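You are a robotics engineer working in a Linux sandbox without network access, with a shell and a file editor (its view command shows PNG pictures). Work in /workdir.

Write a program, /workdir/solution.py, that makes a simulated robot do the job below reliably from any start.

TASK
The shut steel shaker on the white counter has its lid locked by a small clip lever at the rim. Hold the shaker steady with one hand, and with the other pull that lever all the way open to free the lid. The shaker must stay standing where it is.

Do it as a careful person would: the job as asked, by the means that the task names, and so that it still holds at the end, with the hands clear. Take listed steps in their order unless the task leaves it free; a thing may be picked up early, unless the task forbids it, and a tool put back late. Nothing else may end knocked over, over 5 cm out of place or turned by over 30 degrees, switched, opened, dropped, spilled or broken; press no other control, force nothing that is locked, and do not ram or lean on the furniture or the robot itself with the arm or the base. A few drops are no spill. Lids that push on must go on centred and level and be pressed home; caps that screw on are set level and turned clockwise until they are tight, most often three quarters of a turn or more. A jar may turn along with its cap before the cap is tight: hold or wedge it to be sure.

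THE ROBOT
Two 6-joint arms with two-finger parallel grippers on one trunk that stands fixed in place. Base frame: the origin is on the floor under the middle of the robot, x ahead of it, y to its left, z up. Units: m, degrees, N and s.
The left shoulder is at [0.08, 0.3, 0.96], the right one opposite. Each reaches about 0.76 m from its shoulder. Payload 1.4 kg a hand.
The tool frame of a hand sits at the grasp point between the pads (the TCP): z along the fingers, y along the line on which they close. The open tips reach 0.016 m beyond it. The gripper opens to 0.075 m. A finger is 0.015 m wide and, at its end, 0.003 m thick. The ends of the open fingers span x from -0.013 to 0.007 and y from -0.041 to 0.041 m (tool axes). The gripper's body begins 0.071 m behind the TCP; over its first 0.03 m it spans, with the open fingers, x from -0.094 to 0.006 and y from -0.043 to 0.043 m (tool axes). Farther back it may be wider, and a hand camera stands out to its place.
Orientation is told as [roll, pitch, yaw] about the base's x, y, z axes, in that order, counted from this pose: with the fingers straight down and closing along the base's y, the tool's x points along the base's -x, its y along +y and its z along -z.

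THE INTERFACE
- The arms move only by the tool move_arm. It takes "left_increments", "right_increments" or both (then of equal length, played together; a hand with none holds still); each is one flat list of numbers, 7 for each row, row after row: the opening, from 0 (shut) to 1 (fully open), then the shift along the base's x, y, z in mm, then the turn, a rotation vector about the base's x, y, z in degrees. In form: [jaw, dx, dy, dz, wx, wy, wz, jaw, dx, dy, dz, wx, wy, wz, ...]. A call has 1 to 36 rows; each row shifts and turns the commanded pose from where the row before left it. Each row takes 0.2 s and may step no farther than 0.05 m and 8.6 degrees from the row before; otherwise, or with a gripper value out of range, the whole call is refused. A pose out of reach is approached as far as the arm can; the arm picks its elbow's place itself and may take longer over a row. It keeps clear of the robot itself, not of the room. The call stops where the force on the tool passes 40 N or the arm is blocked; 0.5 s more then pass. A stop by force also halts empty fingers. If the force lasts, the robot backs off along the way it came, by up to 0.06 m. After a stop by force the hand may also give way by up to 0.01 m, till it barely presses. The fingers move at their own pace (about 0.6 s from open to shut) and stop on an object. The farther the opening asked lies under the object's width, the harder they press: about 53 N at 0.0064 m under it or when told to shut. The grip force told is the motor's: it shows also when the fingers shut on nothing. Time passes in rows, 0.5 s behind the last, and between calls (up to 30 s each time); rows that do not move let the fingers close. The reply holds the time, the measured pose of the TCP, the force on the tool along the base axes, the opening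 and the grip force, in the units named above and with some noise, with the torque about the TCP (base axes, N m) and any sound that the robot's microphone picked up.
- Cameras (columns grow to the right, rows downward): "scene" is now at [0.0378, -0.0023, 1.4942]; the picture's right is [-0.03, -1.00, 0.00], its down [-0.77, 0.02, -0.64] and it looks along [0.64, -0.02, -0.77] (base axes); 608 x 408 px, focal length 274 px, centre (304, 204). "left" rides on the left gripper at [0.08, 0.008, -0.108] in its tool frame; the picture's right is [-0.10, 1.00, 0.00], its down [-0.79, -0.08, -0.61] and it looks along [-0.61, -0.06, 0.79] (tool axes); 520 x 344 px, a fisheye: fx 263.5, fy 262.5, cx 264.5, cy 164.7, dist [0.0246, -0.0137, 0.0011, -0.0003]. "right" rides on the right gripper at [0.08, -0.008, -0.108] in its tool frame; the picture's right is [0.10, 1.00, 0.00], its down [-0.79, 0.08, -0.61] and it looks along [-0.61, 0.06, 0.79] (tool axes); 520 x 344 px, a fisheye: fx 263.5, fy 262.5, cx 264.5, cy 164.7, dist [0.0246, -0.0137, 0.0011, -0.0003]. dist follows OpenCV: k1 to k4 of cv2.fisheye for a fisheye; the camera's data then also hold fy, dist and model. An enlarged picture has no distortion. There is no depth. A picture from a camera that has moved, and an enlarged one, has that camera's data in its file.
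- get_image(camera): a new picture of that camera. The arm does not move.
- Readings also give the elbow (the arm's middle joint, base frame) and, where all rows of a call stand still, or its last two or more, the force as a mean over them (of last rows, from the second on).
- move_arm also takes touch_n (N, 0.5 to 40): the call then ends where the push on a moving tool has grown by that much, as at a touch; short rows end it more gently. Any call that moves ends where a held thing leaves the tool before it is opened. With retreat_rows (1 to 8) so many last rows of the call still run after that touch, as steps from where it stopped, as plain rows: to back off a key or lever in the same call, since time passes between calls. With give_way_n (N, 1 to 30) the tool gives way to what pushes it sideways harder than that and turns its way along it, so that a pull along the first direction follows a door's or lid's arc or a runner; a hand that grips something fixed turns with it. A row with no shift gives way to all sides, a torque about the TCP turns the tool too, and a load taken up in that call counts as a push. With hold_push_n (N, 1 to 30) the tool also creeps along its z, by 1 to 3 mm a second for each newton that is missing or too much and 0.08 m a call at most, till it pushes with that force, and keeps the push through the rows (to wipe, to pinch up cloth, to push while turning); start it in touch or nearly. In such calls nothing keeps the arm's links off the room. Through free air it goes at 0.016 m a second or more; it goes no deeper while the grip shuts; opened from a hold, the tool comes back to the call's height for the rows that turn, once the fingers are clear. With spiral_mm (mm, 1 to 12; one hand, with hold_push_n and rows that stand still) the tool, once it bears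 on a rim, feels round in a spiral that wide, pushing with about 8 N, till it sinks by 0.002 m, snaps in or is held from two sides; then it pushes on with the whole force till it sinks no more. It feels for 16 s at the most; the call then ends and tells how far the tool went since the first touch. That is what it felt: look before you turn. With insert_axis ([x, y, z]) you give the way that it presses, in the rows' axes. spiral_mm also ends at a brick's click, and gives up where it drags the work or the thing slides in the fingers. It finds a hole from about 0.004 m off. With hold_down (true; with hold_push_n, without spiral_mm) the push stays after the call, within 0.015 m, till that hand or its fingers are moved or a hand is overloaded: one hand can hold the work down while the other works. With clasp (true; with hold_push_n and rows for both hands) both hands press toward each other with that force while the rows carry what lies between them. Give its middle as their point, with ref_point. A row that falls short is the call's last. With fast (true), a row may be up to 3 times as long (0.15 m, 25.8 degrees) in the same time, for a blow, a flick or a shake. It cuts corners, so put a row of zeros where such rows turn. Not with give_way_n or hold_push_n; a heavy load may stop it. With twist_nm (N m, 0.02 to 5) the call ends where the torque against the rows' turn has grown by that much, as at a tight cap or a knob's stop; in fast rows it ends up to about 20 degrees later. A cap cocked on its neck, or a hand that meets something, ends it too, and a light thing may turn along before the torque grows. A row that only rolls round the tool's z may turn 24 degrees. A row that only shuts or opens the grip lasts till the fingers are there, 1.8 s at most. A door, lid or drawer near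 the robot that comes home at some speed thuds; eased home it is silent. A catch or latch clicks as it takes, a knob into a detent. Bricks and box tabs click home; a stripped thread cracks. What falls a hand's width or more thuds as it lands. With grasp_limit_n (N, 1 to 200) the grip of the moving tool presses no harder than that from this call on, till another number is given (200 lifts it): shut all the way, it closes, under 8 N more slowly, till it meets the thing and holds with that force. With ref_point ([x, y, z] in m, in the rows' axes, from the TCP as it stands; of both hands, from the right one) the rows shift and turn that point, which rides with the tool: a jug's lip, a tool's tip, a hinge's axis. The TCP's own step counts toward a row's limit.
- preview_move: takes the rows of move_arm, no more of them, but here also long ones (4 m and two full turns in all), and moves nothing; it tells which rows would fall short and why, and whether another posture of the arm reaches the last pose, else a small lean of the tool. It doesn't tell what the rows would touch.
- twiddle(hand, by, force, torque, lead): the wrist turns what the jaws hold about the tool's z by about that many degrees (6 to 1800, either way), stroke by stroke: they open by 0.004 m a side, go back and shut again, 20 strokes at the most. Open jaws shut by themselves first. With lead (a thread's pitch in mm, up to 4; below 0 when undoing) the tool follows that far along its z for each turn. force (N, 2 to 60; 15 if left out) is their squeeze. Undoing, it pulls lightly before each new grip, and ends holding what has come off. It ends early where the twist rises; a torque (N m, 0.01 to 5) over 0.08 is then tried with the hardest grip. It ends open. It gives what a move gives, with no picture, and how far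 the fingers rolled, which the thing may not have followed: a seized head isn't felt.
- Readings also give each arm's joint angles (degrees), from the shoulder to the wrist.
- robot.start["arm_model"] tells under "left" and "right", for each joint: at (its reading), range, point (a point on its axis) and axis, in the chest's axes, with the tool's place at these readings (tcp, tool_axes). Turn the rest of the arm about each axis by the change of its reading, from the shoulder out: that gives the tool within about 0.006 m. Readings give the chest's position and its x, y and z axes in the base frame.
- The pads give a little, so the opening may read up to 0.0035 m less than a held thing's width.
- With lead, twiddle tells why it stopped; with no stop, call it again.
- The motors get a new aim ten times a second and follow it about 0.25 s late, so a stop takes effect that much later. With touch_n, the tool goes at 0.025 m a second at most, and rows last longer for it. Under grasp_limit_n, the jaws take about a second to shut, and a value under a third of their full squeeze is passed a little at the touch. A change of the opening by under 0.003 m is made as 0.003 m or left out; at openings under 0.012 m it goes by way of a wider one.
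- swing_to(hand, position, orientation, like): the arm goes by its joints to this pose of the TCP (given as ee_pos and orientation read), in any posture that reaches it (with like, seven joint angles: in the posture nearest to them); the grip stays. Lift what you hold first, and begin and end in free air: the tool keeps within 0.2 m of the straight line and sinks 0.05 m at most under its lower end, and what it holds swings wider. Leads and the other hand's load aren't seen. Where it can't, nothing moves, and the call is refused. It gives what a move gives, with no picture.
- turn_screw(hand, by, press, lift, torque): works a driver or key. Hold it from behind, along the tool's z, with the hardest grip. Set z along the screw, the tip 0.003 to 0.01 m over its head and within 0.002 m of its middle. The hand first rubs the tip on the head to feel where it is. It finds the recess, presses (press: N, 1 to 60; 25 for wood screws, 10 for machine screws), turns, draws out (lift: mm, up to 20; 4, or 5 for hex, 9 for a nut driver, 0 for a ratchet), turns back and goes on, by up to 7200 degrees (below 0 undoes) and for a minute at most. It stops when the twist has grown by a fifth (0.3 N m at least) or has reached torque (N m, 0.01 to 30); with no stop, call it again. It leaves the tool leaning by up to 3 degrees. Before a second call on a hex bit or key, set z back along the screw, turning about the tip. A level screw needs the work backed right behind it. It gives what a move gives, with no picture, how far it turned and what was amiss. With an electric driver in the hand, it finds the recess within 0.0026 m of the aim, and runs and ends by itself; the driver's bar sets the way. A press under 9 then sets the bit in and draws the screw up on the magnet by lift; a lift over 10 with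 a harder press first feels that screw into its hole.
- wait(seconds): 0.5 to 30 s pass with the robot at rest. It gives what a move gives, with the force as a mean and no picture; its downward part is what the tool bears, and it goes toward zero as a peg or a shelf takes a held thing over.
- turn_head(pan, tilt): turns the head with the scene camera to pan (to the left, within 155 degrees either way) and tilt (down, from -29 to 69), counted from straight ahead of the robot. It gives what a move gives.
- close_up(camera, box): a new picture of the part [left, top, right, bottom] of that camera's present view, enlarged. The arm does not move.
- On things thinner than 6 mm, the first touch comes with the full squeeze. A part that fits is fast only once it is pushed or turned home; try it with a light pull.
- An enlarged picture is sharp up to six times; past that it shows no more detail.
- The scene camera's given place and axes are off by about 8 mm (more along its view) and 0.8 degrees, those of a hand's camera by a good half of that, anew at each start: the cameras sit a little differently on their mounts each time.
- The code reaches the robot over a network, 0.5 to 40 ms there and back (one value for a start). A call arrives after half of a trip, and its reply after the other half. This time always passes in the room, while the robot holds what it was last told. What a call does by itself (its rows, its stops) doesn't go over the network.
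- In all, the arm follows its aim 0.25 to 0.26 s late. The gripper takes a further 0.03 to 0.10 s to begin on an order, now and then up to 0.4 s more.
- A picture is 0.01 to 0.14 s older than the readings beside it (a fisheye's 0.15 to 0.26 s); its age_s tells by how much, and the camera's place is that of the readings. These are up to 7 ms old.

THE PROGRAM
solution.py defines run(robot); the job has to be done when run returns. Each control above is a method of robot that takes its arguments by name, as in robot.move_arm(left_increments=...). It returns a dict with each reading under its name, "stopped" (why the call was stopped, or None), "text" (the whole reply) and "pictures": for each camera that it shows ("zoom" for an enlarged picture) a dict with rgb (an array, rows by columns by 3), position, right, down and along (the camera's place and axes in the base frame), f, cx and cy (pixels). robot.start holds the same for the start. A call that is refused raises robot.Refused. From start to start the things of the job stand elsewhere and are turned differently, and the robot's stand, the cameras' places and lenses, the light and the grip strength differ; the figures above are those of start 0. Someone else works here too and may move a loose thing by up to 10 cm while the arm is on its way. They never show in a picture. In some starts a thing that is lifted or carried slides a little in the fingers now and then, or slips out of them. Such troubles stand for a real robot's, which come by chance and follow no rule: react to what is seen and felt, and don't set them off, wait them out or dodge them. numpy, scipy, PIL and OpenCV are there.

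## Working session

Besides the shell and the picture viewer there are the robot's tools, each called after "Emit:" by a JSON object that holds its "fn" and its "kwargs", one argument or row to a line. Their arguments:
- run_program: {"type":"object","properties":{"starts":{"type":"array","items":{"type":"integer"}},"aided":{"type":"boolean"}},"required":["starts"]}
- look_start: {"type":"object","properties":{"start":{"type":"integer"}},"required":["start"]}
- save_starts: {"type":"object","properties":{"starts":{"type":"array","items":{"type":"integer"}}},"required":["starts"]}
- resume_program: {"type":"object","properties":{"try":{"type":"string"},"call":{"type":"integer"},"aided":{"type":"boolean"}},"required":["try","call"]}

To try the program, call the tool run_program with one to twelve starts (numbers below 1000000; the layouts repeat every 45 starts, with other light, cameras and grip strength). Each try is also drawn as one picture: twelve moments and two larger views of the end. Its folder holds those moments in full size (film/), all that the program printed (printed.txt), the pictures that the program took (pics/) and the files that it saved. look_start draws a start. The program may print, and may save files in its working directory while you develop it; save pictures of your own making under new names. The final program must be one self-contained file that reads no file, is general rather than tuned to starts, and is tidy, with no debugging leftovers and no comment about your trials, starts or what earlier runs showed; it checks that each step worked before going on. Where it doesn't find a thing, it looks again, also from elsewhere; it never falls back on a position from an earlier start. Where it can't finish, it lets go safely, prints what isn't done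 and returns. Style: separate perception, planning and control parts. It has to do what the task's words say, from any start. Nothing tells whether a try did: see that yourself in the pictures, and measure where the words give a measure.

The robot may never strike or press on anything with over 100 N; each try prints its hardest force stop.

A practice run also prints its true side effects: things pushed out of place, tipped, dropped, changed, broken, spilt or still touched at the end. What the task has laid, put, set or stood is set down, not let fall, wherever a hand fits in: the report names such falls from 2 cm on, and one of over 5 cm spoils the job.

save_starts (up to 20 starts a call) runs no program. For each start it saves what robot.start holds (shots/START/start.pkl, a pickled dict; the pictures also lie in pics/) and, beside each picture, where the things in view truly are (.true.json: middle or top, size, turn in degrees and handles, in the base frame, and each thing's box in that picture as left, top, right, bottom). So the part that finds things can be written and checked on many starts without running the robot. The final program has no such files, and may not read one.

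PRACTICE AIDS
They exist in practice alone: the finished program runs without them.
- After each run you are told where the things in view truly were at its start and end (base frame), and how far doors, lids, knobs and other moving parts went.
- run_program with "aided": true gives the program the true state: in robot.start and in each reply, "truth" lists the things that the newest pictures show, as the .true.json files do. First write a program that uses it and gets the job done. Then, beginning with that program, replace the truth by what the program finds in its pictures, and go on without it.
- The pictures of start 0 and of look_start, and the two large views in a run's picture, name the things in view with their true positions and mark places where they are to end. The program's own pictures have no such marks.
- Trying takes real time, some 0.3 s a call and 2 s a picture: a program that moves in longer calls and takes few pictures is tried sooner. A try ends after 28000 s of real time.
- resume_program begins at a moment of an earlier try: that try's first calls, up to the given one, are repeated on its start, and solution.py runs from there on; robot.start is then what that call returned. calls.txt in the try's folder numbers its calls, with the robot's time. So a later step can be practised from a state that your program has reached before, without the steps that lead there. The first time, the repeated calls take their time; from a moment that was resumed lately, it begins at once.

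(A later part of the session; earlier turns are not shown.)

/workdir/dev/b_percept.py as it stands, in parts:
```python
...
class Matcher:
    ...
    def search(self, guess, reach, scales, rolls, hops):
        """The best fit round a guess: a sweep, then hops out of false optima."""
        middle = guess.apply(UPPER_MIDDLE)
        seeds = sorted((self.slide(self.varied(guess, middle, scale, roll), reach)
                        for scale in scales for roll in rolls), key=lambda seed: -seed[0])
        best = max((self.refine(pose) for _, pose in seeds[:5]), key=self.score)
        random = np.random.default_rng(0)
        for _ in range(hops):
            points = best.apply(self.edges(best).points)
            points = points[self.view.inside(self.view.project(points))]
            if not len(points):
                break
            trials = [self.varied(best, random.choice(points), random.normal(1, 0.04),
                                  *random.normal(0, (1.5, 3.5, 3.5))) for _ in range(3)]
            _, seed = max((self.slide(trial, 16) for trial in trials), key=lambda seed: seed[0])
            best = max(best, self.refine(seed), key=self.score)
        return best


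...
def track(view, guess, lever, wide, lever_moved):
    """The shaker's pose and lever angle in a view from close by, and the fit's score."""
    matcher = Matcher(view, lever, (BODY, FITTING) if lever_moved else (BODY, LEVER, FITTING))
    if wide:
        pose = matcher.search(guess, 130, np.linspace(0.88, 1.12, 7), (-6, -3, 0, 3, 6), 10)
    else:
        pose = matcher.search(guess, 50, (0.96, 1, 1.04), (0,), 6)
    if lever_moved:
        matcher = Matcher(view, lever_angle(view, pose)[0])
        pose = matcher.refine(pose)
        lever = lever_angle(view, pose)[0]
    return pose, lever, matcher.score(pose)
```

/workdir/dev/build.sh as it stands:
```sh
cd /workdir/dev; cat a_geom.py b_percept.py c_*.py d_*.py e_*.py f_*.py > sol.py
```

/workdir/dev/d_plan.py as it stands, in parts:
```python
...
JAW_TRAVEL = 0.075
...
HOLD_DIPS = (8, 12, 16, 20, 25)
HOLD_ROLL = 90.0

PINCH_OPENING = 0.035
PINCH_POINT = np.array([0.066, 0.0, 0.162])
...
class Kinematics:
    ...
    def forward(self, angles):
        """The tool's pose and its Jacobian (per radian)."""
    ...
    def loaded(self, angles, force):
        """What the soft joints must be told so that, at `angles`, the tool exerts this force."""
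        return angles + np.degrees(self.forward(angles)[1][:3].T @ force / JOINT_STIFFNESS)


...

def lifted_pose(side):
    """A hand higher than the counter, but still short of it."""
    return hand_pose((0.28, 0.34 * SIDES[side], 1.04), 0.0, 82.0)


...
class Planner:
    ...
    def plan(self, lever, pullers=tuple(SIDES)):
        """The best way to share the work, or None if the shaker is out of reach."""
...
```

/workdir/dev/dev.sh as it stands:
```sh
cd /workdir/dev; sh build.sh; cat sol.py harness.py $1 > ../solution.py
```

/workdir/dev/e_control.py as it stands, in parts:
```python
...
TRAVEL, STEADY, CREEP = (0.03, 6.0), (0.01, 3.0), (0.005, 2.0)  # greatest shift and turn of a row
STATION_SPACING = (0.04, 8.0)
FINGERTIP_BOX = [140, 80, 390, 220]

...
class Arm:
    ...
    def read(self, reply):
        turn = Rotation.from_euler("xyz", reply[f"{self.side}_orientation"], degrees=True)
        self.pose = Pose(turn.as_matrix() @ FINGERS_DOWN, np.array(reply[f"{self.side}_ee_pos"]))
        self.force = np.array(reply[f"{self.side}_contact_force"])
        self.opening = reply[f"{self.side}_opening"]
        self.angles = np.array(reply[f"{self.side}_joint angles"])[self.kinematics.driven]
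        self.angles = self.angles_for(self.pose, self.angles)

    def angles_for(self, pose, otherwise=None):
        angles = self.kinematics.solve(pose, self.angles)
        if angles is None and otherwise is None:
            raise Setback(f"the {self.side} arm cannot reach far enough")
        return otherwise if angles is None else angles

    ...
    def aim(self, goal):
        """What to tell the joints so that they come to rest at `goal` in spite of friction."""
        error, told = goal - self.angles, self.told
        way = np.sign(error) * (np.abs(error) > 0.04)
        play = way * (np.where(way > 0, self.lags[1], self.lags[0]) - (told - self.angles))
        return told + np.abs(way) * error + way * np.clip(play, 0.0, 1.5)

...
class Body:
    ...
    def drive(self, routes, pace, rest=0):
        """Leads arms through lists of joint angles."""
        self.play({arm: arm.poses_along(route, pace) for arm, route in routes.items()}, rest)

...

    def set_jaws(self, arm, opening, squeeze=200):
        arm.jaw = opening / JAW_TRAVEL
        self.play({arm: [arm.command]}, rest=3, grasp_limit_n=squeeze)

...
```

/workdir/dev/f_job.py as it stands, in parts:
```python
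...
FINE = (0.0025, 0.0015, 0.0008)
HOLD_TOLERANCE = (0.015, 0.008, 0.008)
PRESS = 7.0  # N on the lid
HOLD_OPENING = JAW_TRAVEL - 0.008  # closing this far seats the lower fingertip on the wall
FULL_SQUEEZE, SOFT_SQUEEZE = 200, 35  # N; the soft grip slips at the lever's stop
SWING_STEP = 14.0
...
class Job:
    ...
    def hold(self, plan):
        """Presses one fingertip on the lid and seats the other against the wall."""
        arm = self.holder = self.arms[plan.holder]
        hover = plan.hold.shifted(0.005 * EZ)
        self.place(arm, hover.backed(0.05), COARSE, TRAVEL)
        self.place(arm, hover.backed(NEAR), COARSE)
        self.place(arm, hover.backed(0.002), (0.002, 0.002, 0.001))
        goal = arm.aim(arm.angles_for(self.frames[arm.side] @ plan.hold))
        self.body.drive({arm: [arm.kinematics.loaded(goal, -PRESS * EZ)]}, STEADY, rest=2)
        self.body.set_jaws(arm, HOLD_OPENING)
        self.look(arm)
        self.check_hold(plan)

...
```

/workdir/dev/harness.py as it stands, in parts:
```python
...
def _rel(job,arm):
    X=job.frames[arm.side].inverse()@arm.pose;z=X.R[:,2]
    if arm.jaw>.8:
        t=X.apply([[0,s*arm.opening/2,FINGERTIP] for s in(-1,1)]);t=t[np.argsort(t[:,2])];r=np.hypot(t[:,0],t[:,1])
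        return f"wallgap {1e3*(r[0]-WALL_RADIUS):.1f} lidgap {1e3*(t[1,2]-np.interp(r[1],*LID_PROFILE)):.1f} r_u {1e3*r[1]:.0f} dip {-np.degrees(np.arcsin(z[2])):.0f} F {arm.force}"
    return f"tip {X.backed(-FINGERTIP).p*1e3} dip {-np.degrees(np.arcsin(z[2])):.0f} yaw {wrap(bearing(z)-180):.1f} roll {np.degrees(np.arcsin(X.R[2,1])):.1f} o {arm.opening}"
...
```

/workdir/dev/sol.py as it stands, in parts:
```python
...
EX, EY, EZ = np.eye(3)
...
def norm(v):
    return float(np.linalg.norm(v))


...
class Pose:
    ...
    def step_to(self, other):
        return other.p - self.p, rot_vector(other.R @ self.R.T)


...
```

```bash
cd /workdir/dev; python3 - <<'EOF'
s=open('b_percept.py').read()
s=s.replace("for _, pose in seeds[:5]), key=self.score)","for _, pose in seeds[:4 + len(seeds) // 8]), key=self.score)")
s=s.replace("pose = matcher.search(guess, 130, np.linspace(0.88, 1.12, 7), (-6, -3, 0, 3, 6), 10)","pose = matcher.search(guess, 130, np.linspace(0.85, 1.15, 11), np.linspace(-9, 9, 13), 12)")
s=s.replace("pose = matcher.search(guess, 50, (0.96, 1, 1.04), (0,), 6)","pose = matcher.search(guess, 50, (0.96, 1, 1.04), (-1.5, 0, 1.5), 6)")
open('b_percept.py','w').write(s)

s=open('d_plan.py').read()
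s=s.replace("HOLD_ROLL = 90.0\n","HOLD_ROLL = 90.0\nSEATING = 0.004  # how far closing the jaws is to bring the lower fingertip towards the wall\n")
s=s.replace('''def lifted_pose(''','''def seated_opening(hold):
    """The opening at which a hand that presses on the lid is sure to touch the wall as well."""
    return JAW_TRAVEL - SEATING / max(-hold.R[2, 2], 0.2)


def lifted_pose(''')
open('d_plan.py','w').write(s)

s=open('e_control.py').read()
s=s.replace('''    def set_jaws(self''','''    def press_down(self, arm, target, slack):
        """Has the soft arm bear down at a pose, as hard as it can without counting as blocked."""
        goal = arm.aim(arm.angles_for(target))
        for force in np.arange(PRESS, 0, -0.25):
            told = arm.kinematics.loaded(goal, -force * EZ)
            shift, turn = target.step_to(arm.kinematics.forward(told)[0])
            if norm(shift) + slack < GREATEST_LAG[0] and norm(turn) < GREATEST_LAG[1]:
                break
        self.drive({arm: [told]}, STEADY, rest=2)

    def set_jaws(self''')
s=s.replace("FINGERTIP_BOX =","PRESS = 7.0  # N\nGREATEST_LAG = (0.078, 12.5)  # shift and turn by which a hand may trail its command\nFINGERTIP_BOX =")
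open('e_control.py','w').write(s)

s=open('f_job.py').read()
s=s.replace('''PRESS = 7.0  # N on the lid
HOLD_OPENING = JAW_TRAVEL - 0.008  # closing this far seats the lower fingertip on the wall
''','')
s=s.replace('''        goal = arm.aim(arm.angles_for(self.frames[arm.side] @ plan.hold))
        self.body.drive({arm: [arm.kinematics.loaded(goal, -PRESS * EZ)]}, STEADY, rest=2)
        self.body.set_jaws(arm, HOLD_OPENING)
''','''        opening = seated_opening(plan.hold)
        self.body.press_down(arm, self.frames[arm.side] @ plan.hold, (JAW_TRAVEL - opening) / 2)
        self.body.set_jaws(arm, opening)
''')
s=s.replace("HOLD_TOLERANCE = (0.015, 0.008, 0.008)","HOLD_TOLERANCE = (0.015, 0.015, 0.01)")
open('f_job.py','w').write(s)
s=open('harness.py').read()
s=s.replace("if arm.jaw>.8:","if arm.jaw>.7:")
open('harness.py','w').write(s)
EOF
sh dev.sh
```

```text
(no output)
```

Emit:
{"fn": "run_program", "kwargs": {
  "starts": [0,37,18,3],
  "aided": true
}}

```text
start 0: the program ran to its end; ended at 152 s after 84 calls; force stops 0; side effects: none; picture: runs/020_start0/film.png
truly, at the start (base frame, m): front steel shaker middle [0.564, -0.084, 0.982], turned -172.0 degrees; front steel shaker clip middle [0.522, -0.039, 1.05], turned to 0.0 degrees (shut 0.0, open 50.0); front steel shaker lid middle [0.563, -0.078, 1.058], turned to -0.0 degrees (shut 0.0, open 105.0)
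truly, at the end (base frame, m): front steel shaker middle [0.566, -0.077, 0.982], turned -173.0 degrees; front steel shaker clip middle [0.512, -0.018, 1.039], turned to 50.0 degrees (shut 0.0, open 50.0); front steel shaker lid middle [0.565, -0.071, 1.058], turned to -0.0 degrees (shut 0.0, open 105.0)
truly, parts that move: front steel shaker clip turns from 0 (shut) to 50 (open) degrees: 0 at the start, 0 to 50 on the way, 50 at the end; front steel shaker lid turns from 0 (shut) to 105 (open) degrees: -0 at the start, -0 to -0 on the way, -0 at the end
58.7] dip 35 yaw 0.4 roll 0.2 o 0.0347 | T:d=[1 6 0] yaw+0 tilt0 lev=19.6
 53 look l  0.28 moved [-0.3  2.3  1.1] [ 0.1 -0.4 -0.2] L=19.5 | tip [ 61.8  -1.1 147.2] dip 35 yaw 0.1 roll -0.1 o 0.0347 | T:d=[1 6 0] yaw+0 tilt0 lev=19.6
 54 jaws l (0.0, 35) -> 0.0158 F [ 0.8 -0.1 -0.4] T:d=[1 6 0] yaw+0 tilt0 lev=19.6
 56 look l  0.26 moved [ 0.1 -3.  -0.6] [-0.2  0.3  0.4] L=30.0 | tip [ 66.3   0.4 149. ] dip 24 yaw -0.1 roll 0.3 o 0.0158 | T:d=[1 6 0] yaw+0 tilt0 lev=30.2
 58 look l  0.27 moved [-0.5 -1.4 -0.2] [-0.1  0.2  0.3] L=32.5 | tip [ 70.1   0.2 146.7] dip 14 yaw -0.3 roll 0.4 o 0.0158 | T:d=[1 7 0] yaw-1 tilt0 lev=40.5
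 59 jaws l (0.035,) -> 0.0347 F [ 3.  -3.2  0.6] T:d=[1 7 0] yaw-1 tilt0 lev=40.7
 61 look l  0.27 moved [-1.  -0.9 -0.9] [-0.1 -0.4 -0.1] L=40.5 | tip [106.3   3.3 155.4] dip 13 yaw -1.2 roll -0.3 o 0.0347 | T:d=[1 7 0] yaw-1 tilt0 lev=40.7
 63 look l  0.28 moved [ 0.5  4.1 -1.1] [-0.   0.1 -0.9] L=40.0 | tip [105.2  -4.2 155.1] dip 20 yaw 1.0 roll 0.0 o 0.0347 | T:d=[1 7 0] yaw-1 tilt0 lev=40.7
 65 look l  0.28 moved [-0.3  0.7  1.8] [ 0.1  0.4 -0.1] L=40.0 | tip [ 91.6   2.2 141.9] dip 21 yaw -0.2 roll 0.2 o 0.0347 | T:d=[1 7 0] yaw-1 tilt0 lev=40.7
 68 look l  0.26 moved [ 0.7 -0.1  0.7] [0.1 0.  0. ] L=40.0 | tip [ 72.7   0.3 138. ] dip 20 yaw -0.0 roll -0.2 o 0.0347 | T:d=[1 7 0] yaw-1 tilt0 lev=40.7
 69 jaws l (0.0, 35) -> 0.0158 F [ 2.6 -1.3  0.9] T:d=[1 7 0] yaw-1 tilt0 lev=40.8
 71 look l  0.28 moved [-0.4 -3.1 -0.2] [-0.1 -0.3  0.9] L=48.5 | tip [ 75.2   0.2 134.9] dip 12 yaw -0.3 roll -0.0 o 0.0158 | T:d=[2 7 0] yaw-1 tilt0 lev=48.7
 73 look l  0.28 moved [ 1.7 -1.7 -0.2] [0.1 0.7 0.7] L=50.0 | tip [ 73.8   0.1 135.5] dip 4 yaw -0.3 roll 0.6 o 0.0158 | T:d=[1 8 0] yaw-1 tilt1 lev=50.0
 74 jaws l (0.035,) -> 0.0347 F [ 1.3 -1.4  1.9] T:d=[1 7 0] yaw-1 tilt0 lev=50.0
 76 look l  0.27 moved [-2.  -1.2 -1.2] [-0.2 -0.8 -0.1] L=50.0 | tip [110.9   2.9 141.9] dip 2 yaw -1.2 roll 0.4 o 0.0347 | T:d=[1 7 0] yaw-1 tilt0 lev=50.0
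 77 jaws l (0.035,) -> 0.0347 F [ 3.4 -2.5  0.5] T:d=[1 7 0] yaw-1 tilt0 lev=50.0
       r rows 1+3 off [-13.9  -6.5 -54.4] |57| turn 10.1 dq [ 0.2  2.5  2.1  5.8  2.5 -1.4] q [  8.4  15.3 103.4   2.5  59.7  75.1] F [-0.4 -0.4  8.1]
 79 jaws r (0.075,) -> 0.0749 F [-0.4 -0.4  8.1] T:d=[2 7 0] yaw-1 tilt0 lev=50.0
 84 survey [558.1 -81.6 900. ] 135 (np.float64(51.0),)  T:d=[2 7 0] yaw-1 tilt0 lev=50.0
Done: the lever is open and the shaker stands.
END clock 151.2 max tilt 1  T:d=[2 7 0] yaw-1 tilt0 lev=50.0

start 37: the program ran to its end; ended at 162 s after 88 calls; force stops 0; side effects: none; picture: runs/020_start37/film.png
truly, at the start (base frame, m): front steel shaker middle [0.713, -0.116, 0.982], turned -119.0 degrees; front steel shaker clip middle [0.652, -0.122, 1.05], turned to 0.0 degrees (shut 0.0, open 50.0)
truly, at the end (base frame, m): front steel shaker middle [0.717, -0.122, 0.982], turned -120.0 degrees; front steel shaker clip middle [0.638, -0.129, 1.039], turned to 50.0 degrees (shut 0.0, open 50.0); front steel shaker lid middle [0.712, -0.119, 1.058], turned to -0.0 degrees (shut 0.0, open 105.0)
truly, parts that move: front steel shaker clip turns from 0 (shut) to 50 (open) degrees: 0 at the start, 0 to 50 on the way, 50 at the end; front steel shaker lid turns from 0 (shut) to 105 (open) degrees: -0 at the start, -0 to -0 on the way, -0 at the end
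  0] yaw-1 tilt0 lev=19.6
 55 look r  0.33 moved [0.5 0.8 0.6] [-0.1  0.3  0. ] L=20.0 | tip [ 65.1  -0.4 144.9] dip 35 yaw -0.0 roll 0.1 o 0.0347 | T:d=[ 3 -5  0] yaw-1 tilt0 lev=19.6
 56 jaws r (0.0, 35) -> 0.0156 F [-4.7 -1.2  0.1] T:d=[ 3 -5  0] yaw-1 tilt0 lev=19.6
 58 look r  0.30 moved [-0.2 -3.2  0.7] [0.1 0.4 0.6] L=23.5 | tip [ 67.1   0.2 143.3] dip 23 yaw -0.1 roll 0.1 o 0.0156 | T:d=[ 3 -5  0] yaw-1 tilt0 lev=31.7
 59 jaws r (0.035,) -> 0.0347 F [ 0.  -1.2  0.2] T:d=[ 3 -5  0] yaw-1 tilt0 lev=31.7
 61 look r  0.30 moved [-0.6 -1.1 -0.6] [ 0.1 -0.2  0.1] L=30.5 | tip [100.1   2.6 158.5] dip 23 yaw -0.4 roll -0.0 o 0.0347 | T:d=[ 3 -5  0] yaw-1 tilt0 lev=31.7
 62 look r  0.30 moved [-0.   0.2 -0.1] [-0.   0.  -0.1] L=31.5 | tip [100.1   2.5 158.7] dip 23 yaw -0.3 roll -0.0 o 0.0347 | T:d=[ 3 -5  0] yaw-1 tilt0 lev=31.7
 64 look r  0.31 moved [-0.2  0.3 -0.1] [ 0.  -0.1  0.1] L=30.5 | tip [ 88.7   0.  148.8] dip 21 yaw -0.1 roll 0.1 o 0.0347 | T:d=[ 3 -5  0] yaw-1 tilt0 lev=31.7
 68 look r  0.29 moved [0.9 0.4 1. ] [-0.1  0.2  0.1] L=30.0 | tip [ 67.5  -1.3 143.9] dip 20 yaw -0.3 roll -0.0 o 0.0347 | T:d=[ 3 -5  0] yaw-1 tilt0 lev=31.8
 72 look r  0.30 moved [-0.7  1.5 -0.9] [ 0.1 -0.2 -0.3] L=20.0 | tip [ 70.   -1.9 145.6] dip 20 yaw 0.6 roll 0.0 o 0.0347 | T:d=[ 4 -5  0] yaw-1 tilt0 lev=31.8
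 73 jaws r (0.0, 35) -> 0.0158 F [-5.1 -1.8  0. ] T:d=[ 3 -5  0] yaw-2 tilt0 lev=31.7
 75 look r  0.30 moved [-0.5 -1.8  0.9] [ 0.2 -0.1 -0.1] L=43.0 | tip [ 73.4   0.2 143.1] dip 8 yaw 0.4 roll -0.1 o 0.0158 | T:d=[ 4 -5  0] yaw-2 tilt0 lev=43.2
 77 look r  0.29 moved [ 1.4  0.2 -0.5] [-0.2  0.2  0.2] L=50.5 | tip [ 75.1   0.4 141.8] dip -5 yaw 0.3 roll -0.2 o 0.0158 | T:d=[ 3 -6  1] yaw-1 tilt1 lev=50.0
 78 jaws r (0.035,) -> 0.0348 F [ 1.  -0.4  1.8] T:d=[ 4 -6  0] yaw-1 tilt0 lev=50.0
 80 look r  0.28 moved [-1.3 -0.8 -0.6] [ 0.  -0.5 -0.1] L=50.0 | tip [113.    3.4 134.1] dip -5 yaw -0.1 roll -0.3 o 0.0348 | T:d=[ 4 -6  0] yaw-1 tilt0 lev=50.0
 81 jaws r (0.035,) -> 0.0348 F [ 4.3  1.2 -1.4] T:d=[ 4 -6  0] yaw-1 tilt0 lev=50.0
       l rows 1+3 off [ -4.3   2.5 -60.8] |61| turn 9.1 dq [ 0.1  2.8  0.7  6.   0.9 -1.2] q [22.4 63.8 39.   1.2 66.2 89.7] F [-1.   1.5  4.6]
 83 jaws l (0.075,) -> 0.075 F [-1.   1.5  4.6] T:d=[ 4 -6  0] yaw-1 tilt0 lev=50.0
 88 survey [ 718.6 -121.2  900. ] 187 (np.float64(50.5),)  T:d=[ 4 -6  0] yaw-1 tilt0 lev=50.0
Done: the lever is open and the shaker stands.
END clock 160.3 max tilt 1  T:d=[ 4 -6  0] yaw-1 tilt0 lev=50.0

start 18: the program crashed; ended at 85 s after 51 calls; force stops 0; side effects: shaker hand lid is still touched; picture: runs/020_start18/film.png
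truly, at the start (base frame, m): front steel shaker middle [0.558, -0.133, 0.982], turned -57.0 degrees; front steel shaker clip middle [0.535, -0.19, 1.05], turned to 0.0 degrees (shut 0.0, open 50.0); front steel shaker lid middle [0.553, -0.136, 1.058], turned to -0.0 degrees (shut 0.0, open 105.0)
truly, at the end (base frame, m): front steel shaker middle [0.564, -0.134, 0.982], turned -57.0 degrees; front steel shaker clip middle [0.538, -0.198, 1.048], turned to 17.9 degrees (shut 0.0, open 50.0); front steel shaker lid middle [0.559, -0.138, 1.058], turned to -0.0 degrees (shut 0.0, open 105.0)
truly, parts that move: front steel shaker clip turns from 0 (shut) to 50 (open) degrees: 0 at the start, 0 to 18.6 on the way, 17.9 at the end; front steel shaker lid turns from 0 (shut) to 105 (open) degrees: -0 at the start, -0 to -0 on the way, -0 at the end
] [-0.2  0.9  0.1] L=1.0 | tip [ 67.9   0.7 156.6] dip -4 yaw 0.3 roll 0.0 o 0.0156 | T:d=[ 6 -1  0] yaw+0 tilt0 lev=18.6
 45 jaws r (0.035,) -> 0.0346 F [0.9 1.  1.8] T:d=[ 6 -1  0] yaw+0 tilt0 lev=17.9
Beginning again: the right arm cannot reach far enough
 46 jaws r (0.035,) -> 0.0346 F [1.2 0.5 2.2] T:d=[ 6 -1  0] yaw+0 tilt0 lev=17.9
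Beginning again: the right arm cannot reach far enough
 47 jaws r (0.035,) -> 0.0346 F [-0.4  0.1  1.4] T:d=[ 6 -1  0] yaw+0 tilt0 lev=17.9
Beginning again: the right arm cannot reach far enough
 48 jaws r (0.035,) -> 0.0346 F [-0.2  1.   2.5] T:d=[ 6 -1  0] yaw+0 tilt0 lev=17.9
Beginning again: the right arm cannot reach far enough
 49 jaws r (0.035,) -> 0.0346 F [0.7 0.6 0.9] T:d=[ 6 -1  0] yaw+0 tilt0 lev=17.9
Beginning again: the right arm cannot reach far enough
 50 jaws r (0.035,) -> 0.0346 F [-0.3  1.   1.9] T:d=[ 6 -1  0] yaw+0 tilt0 lev=17.9
Beginning again: the right arm cannot reach far enough
 51 jaws r (0.035,) -> 0.0346 F [0.1 1.3 1.6] T:d=[ 6 -1  0] yaw+0 tilt0 lev=17.9
END clock 84.8 max tilt 0  T:d=[ 6 -1  0] yaw+0 tilt0 lev=17.9
Traceback (most recent call last):
  File "solution.py", line 1169, in run
    try: (experiment if 'experiment' in globals() else _run)(_Proxy(robot))
         ~~~~~~~~~~~~~~~~~~~~~~~~~~~~~~~~~~~~~~~~~~~~~~~~~~~^^^^^^^^^^^^^^^
  File "solution.py", line 1105, in run
    Job(robot).run()
    ~~~~~~~~~~~~~~^^
  File "solution.py", line 1100, in run
    self.withdraw()
    ~~~~~~~~~~~~~^^
  File "solution.py", line 1067, in withdraw
    self.back_off(arm, CLEAR, STEADY)
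    ~~~~~~~~~~~~~^^^^^^^^^^^^^^^^^^^^
  File "solution.py", line 1040, in back_off
    self.body.settle(arm, arm.pose.backed(distance), ROUGH, pace)
    ~~~~~~~~~~~~~~~~^^^^^^^^^^^^^^^^^^^^^^^^^^^^^^^^^^^^^^^^^^^^^
  File "solution.py", line 1140, in new
    n=_ST['n'];r=old(self,*a,**k);after(self,r,_ST['n']-n,*a,**k);return r
                 ~~~^^^^^^^^^^^^^
  File "solution.py", line 853, in settle
    self.drive({arm: [arm.aim(arm.angles_for(pose)) for pose in line]}, pace, rest=1)
                              ~~~~~~~~~~~~~~^^^^^^
  File "solution.py", line 779, in angles_for
    raise Setback(f"the {self.side} arm cannot reach far enough")
<run_path>.Setback: the right arm cannot reach far enough

start 3: the program ran to its end; ended at 142 s after 77 calls; force stops 0; side effects: none; picture: runs/020_start3/film.png
truly, at the start (base frame, m): front steel shaker middle [0.537, -0.25, 0.982], turned -152.0 degrees; front steel shaker clip middle [0.482, -0.222, 1.05], turned to 0.0 degrees (shut 0.0, open 50.0); front steel shaker lid middle [0.534, -0.245, 1.058], turned to -0.0 degrees (shut 0.0, open 105.0)
truly, at the end (base frame, m): front steel shaker middle [0.538, -0.247, 0.982], turned -150.0 degrees; front steel shaker clip middle [0.466, -0.214, 1.04], turned to 47.3 degrees (shut 0.0, open 50.0); front steel shaker lid middle [0.534, -0.241, 1.058], turned to -0.0 degrees (shut 0.0, open 105.0)
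truly, parts that move: front steel shaker clip turns from 0 (shut) to 50 (open) degrees: 0 at the start, 0 to 47.3 on the way, 47.3 at the end; front steel shaker lid turns from 0 (shut) to 105 (open) degrees: -0 at the start, -0 to -0 on the way, -0 at the end
 tip [ 75.4   3.5 164. ] dip 10 yaw -0.3 roll -0.3 o 0.0351 | T:d=[0 2 0] yaw+1 tilt0 lev=0.0
 47 look l  0.27 moved [ 0.1 -0.7  0.8] [0.2 0.2 0.2] L=0.0 | tip [ 59.2   0.5 162. ] dip 10 yaw -0.3 roll -0.4 o 0.0351 | T:d=[0 2 0] yaw+1 tilt0 lev=0.0
 48 jaws l (0.0, 200) -> 0.0157 F [-4.7  7.2  0.1] T:d=[1 2 0] yaw+1 tilt0 lev=-0.0
 50 look l  0.27 moved [0.9 2.2 1.8] [-0.2 -0.2 -0.2] L=9.0 | tip [ 65.2  -0.4 160.7] dip -0 yaw -0.2 roll -0.2 o 0.0157 | T:d=[1 2 0] yaw+1 tilt0 lev=9.8
 52 look l  0.28 moved [0.5 0.3 0. ] [-0.2  0.   0.1] L=19.0 | tip [ 71.5   0.  158. ] dip -11 yaw -0.4 roll 0.0 o 0.0157 | T:d=[1 2 0] yaw+1 tilt0 lev=19.8
 53 jaws l (0.035,) -> 0.0348 F [-0.5  0.8  1.1] T:d=[1 2 0] yaw+1 tilt0 lev=19.8
 55 look l  0.28 moved [0.4 0.8 1.7] [ 0.1 -0.3 -0.1] L=21.0 | tip [105.8  -4.5 140.7] dip -10 yaw 0.3 roll 0.4 o 0.0348 | T:d=[1 2 0] yaw+1 tilt0 lev=19.8
 57 look l  0.33 moved [-2.3 -3.5 -4.5] [0.4 0.3 1.4] L=19.5 | tip [ 99.    2.4 168.9] dip 20 yaw -1.1 roll 0.5 o 0.0348 | T:d=[1 3 0] yaw+1 tilt0 lev=19.8
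 59 look l  0.30 moved [ 0.1 -0.8  0.1] [ 0.1 -0.2 -0.1] L=20.0 | tip [ 79.9  -0.2 158.3] dip 20 yaw -0.1 roll -0.1 o 0.0348 | T:d=[1 3 0] yaw+1 tilt0 lev=19.8
 61 look l  0.29 moved [ 0.3 -0.8  0.1] [-0.   0.1  0.1] L=19.5 | tip [ 61.4   0.3 152.4] dip 20 yaw 0.2 roll 0.0 o 0.0348 | T:d=[1 3 0] yaw+1 tilt0 lev=19.8
 62 jaws l (0.0, 35) -> 0.0157 F [-4.5  7.  -0.5] T:d=[1 3 0] yaw+1 tilt0 lev=19.5
 64 look l  0.28 moved [1.4 2.6 2.4] [-0.1  0.2 -0.6] L=33.5 | tip [ 65.2   0.1 145.9] dip 6 yaw 0.1 roll 0.0 o 0.0157 | T:d=[1 3 0] yaw+2 tilt0 lev=33.7
 66 look l  0.28 moved [0.8 0.6 0.7] [-0.3 -0.2 -0. ] L=49.5 | tip [ 70.3   0.  142.6] dip -8 yaw -0.2 roll -0.0 o 0.0157 | T:d=[1 3 0] yaw+2 tilt0 lev=47.2
 67 jaws l (0.035,) -> 0.0348 F [0.6 0.7 2. ] T:d=[1 3 0] yaw+2 tilt0 lev=47.2
 69 look l  0.27 moved [0.2 2.2 1.4] [ 0.   0.  -0.5] L=48.5 | tip [103.5  -3.3 136.9] dip -9 yaw 1.2 roll -0.6 o 0.0348 | T:d=[1 3 0] yaw+2 tilt0 lev=47.2
 70 jaws l (0.035,) -> 0.0348 F [ 1.9 -3.1 -0.4] T:d=[1 3 0] yaw+2 tilt0 lev=47.3
       r rows 1+3 off [ -0.6  -4.5 -32.6] |33| turn 6.0 dq [ 0.4  1.6  1.4  0.6  5.5 -1.3] q [-18.5  31.2  73.7  52.5  27.8  25.9] F [-3.   1.3  4.9]
 72 jaws r (0.075,) -> 0.0751 F [-3.   1.3  4.9] T:d=[1 3 0] yaw+2 tilt0 lev=47.3
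 77 survey [ 522.3 -252.5  900. ] 157 (np.float64(48.5),)  T:d=[1 3 0] yaw+2 tilt0 lev=47.3
Done: the lever is open and the shaker stands.
END clock 141.0 max tilt 0  T:d=[1 3 0] yaw+2 tilt0 lev=47.3
```

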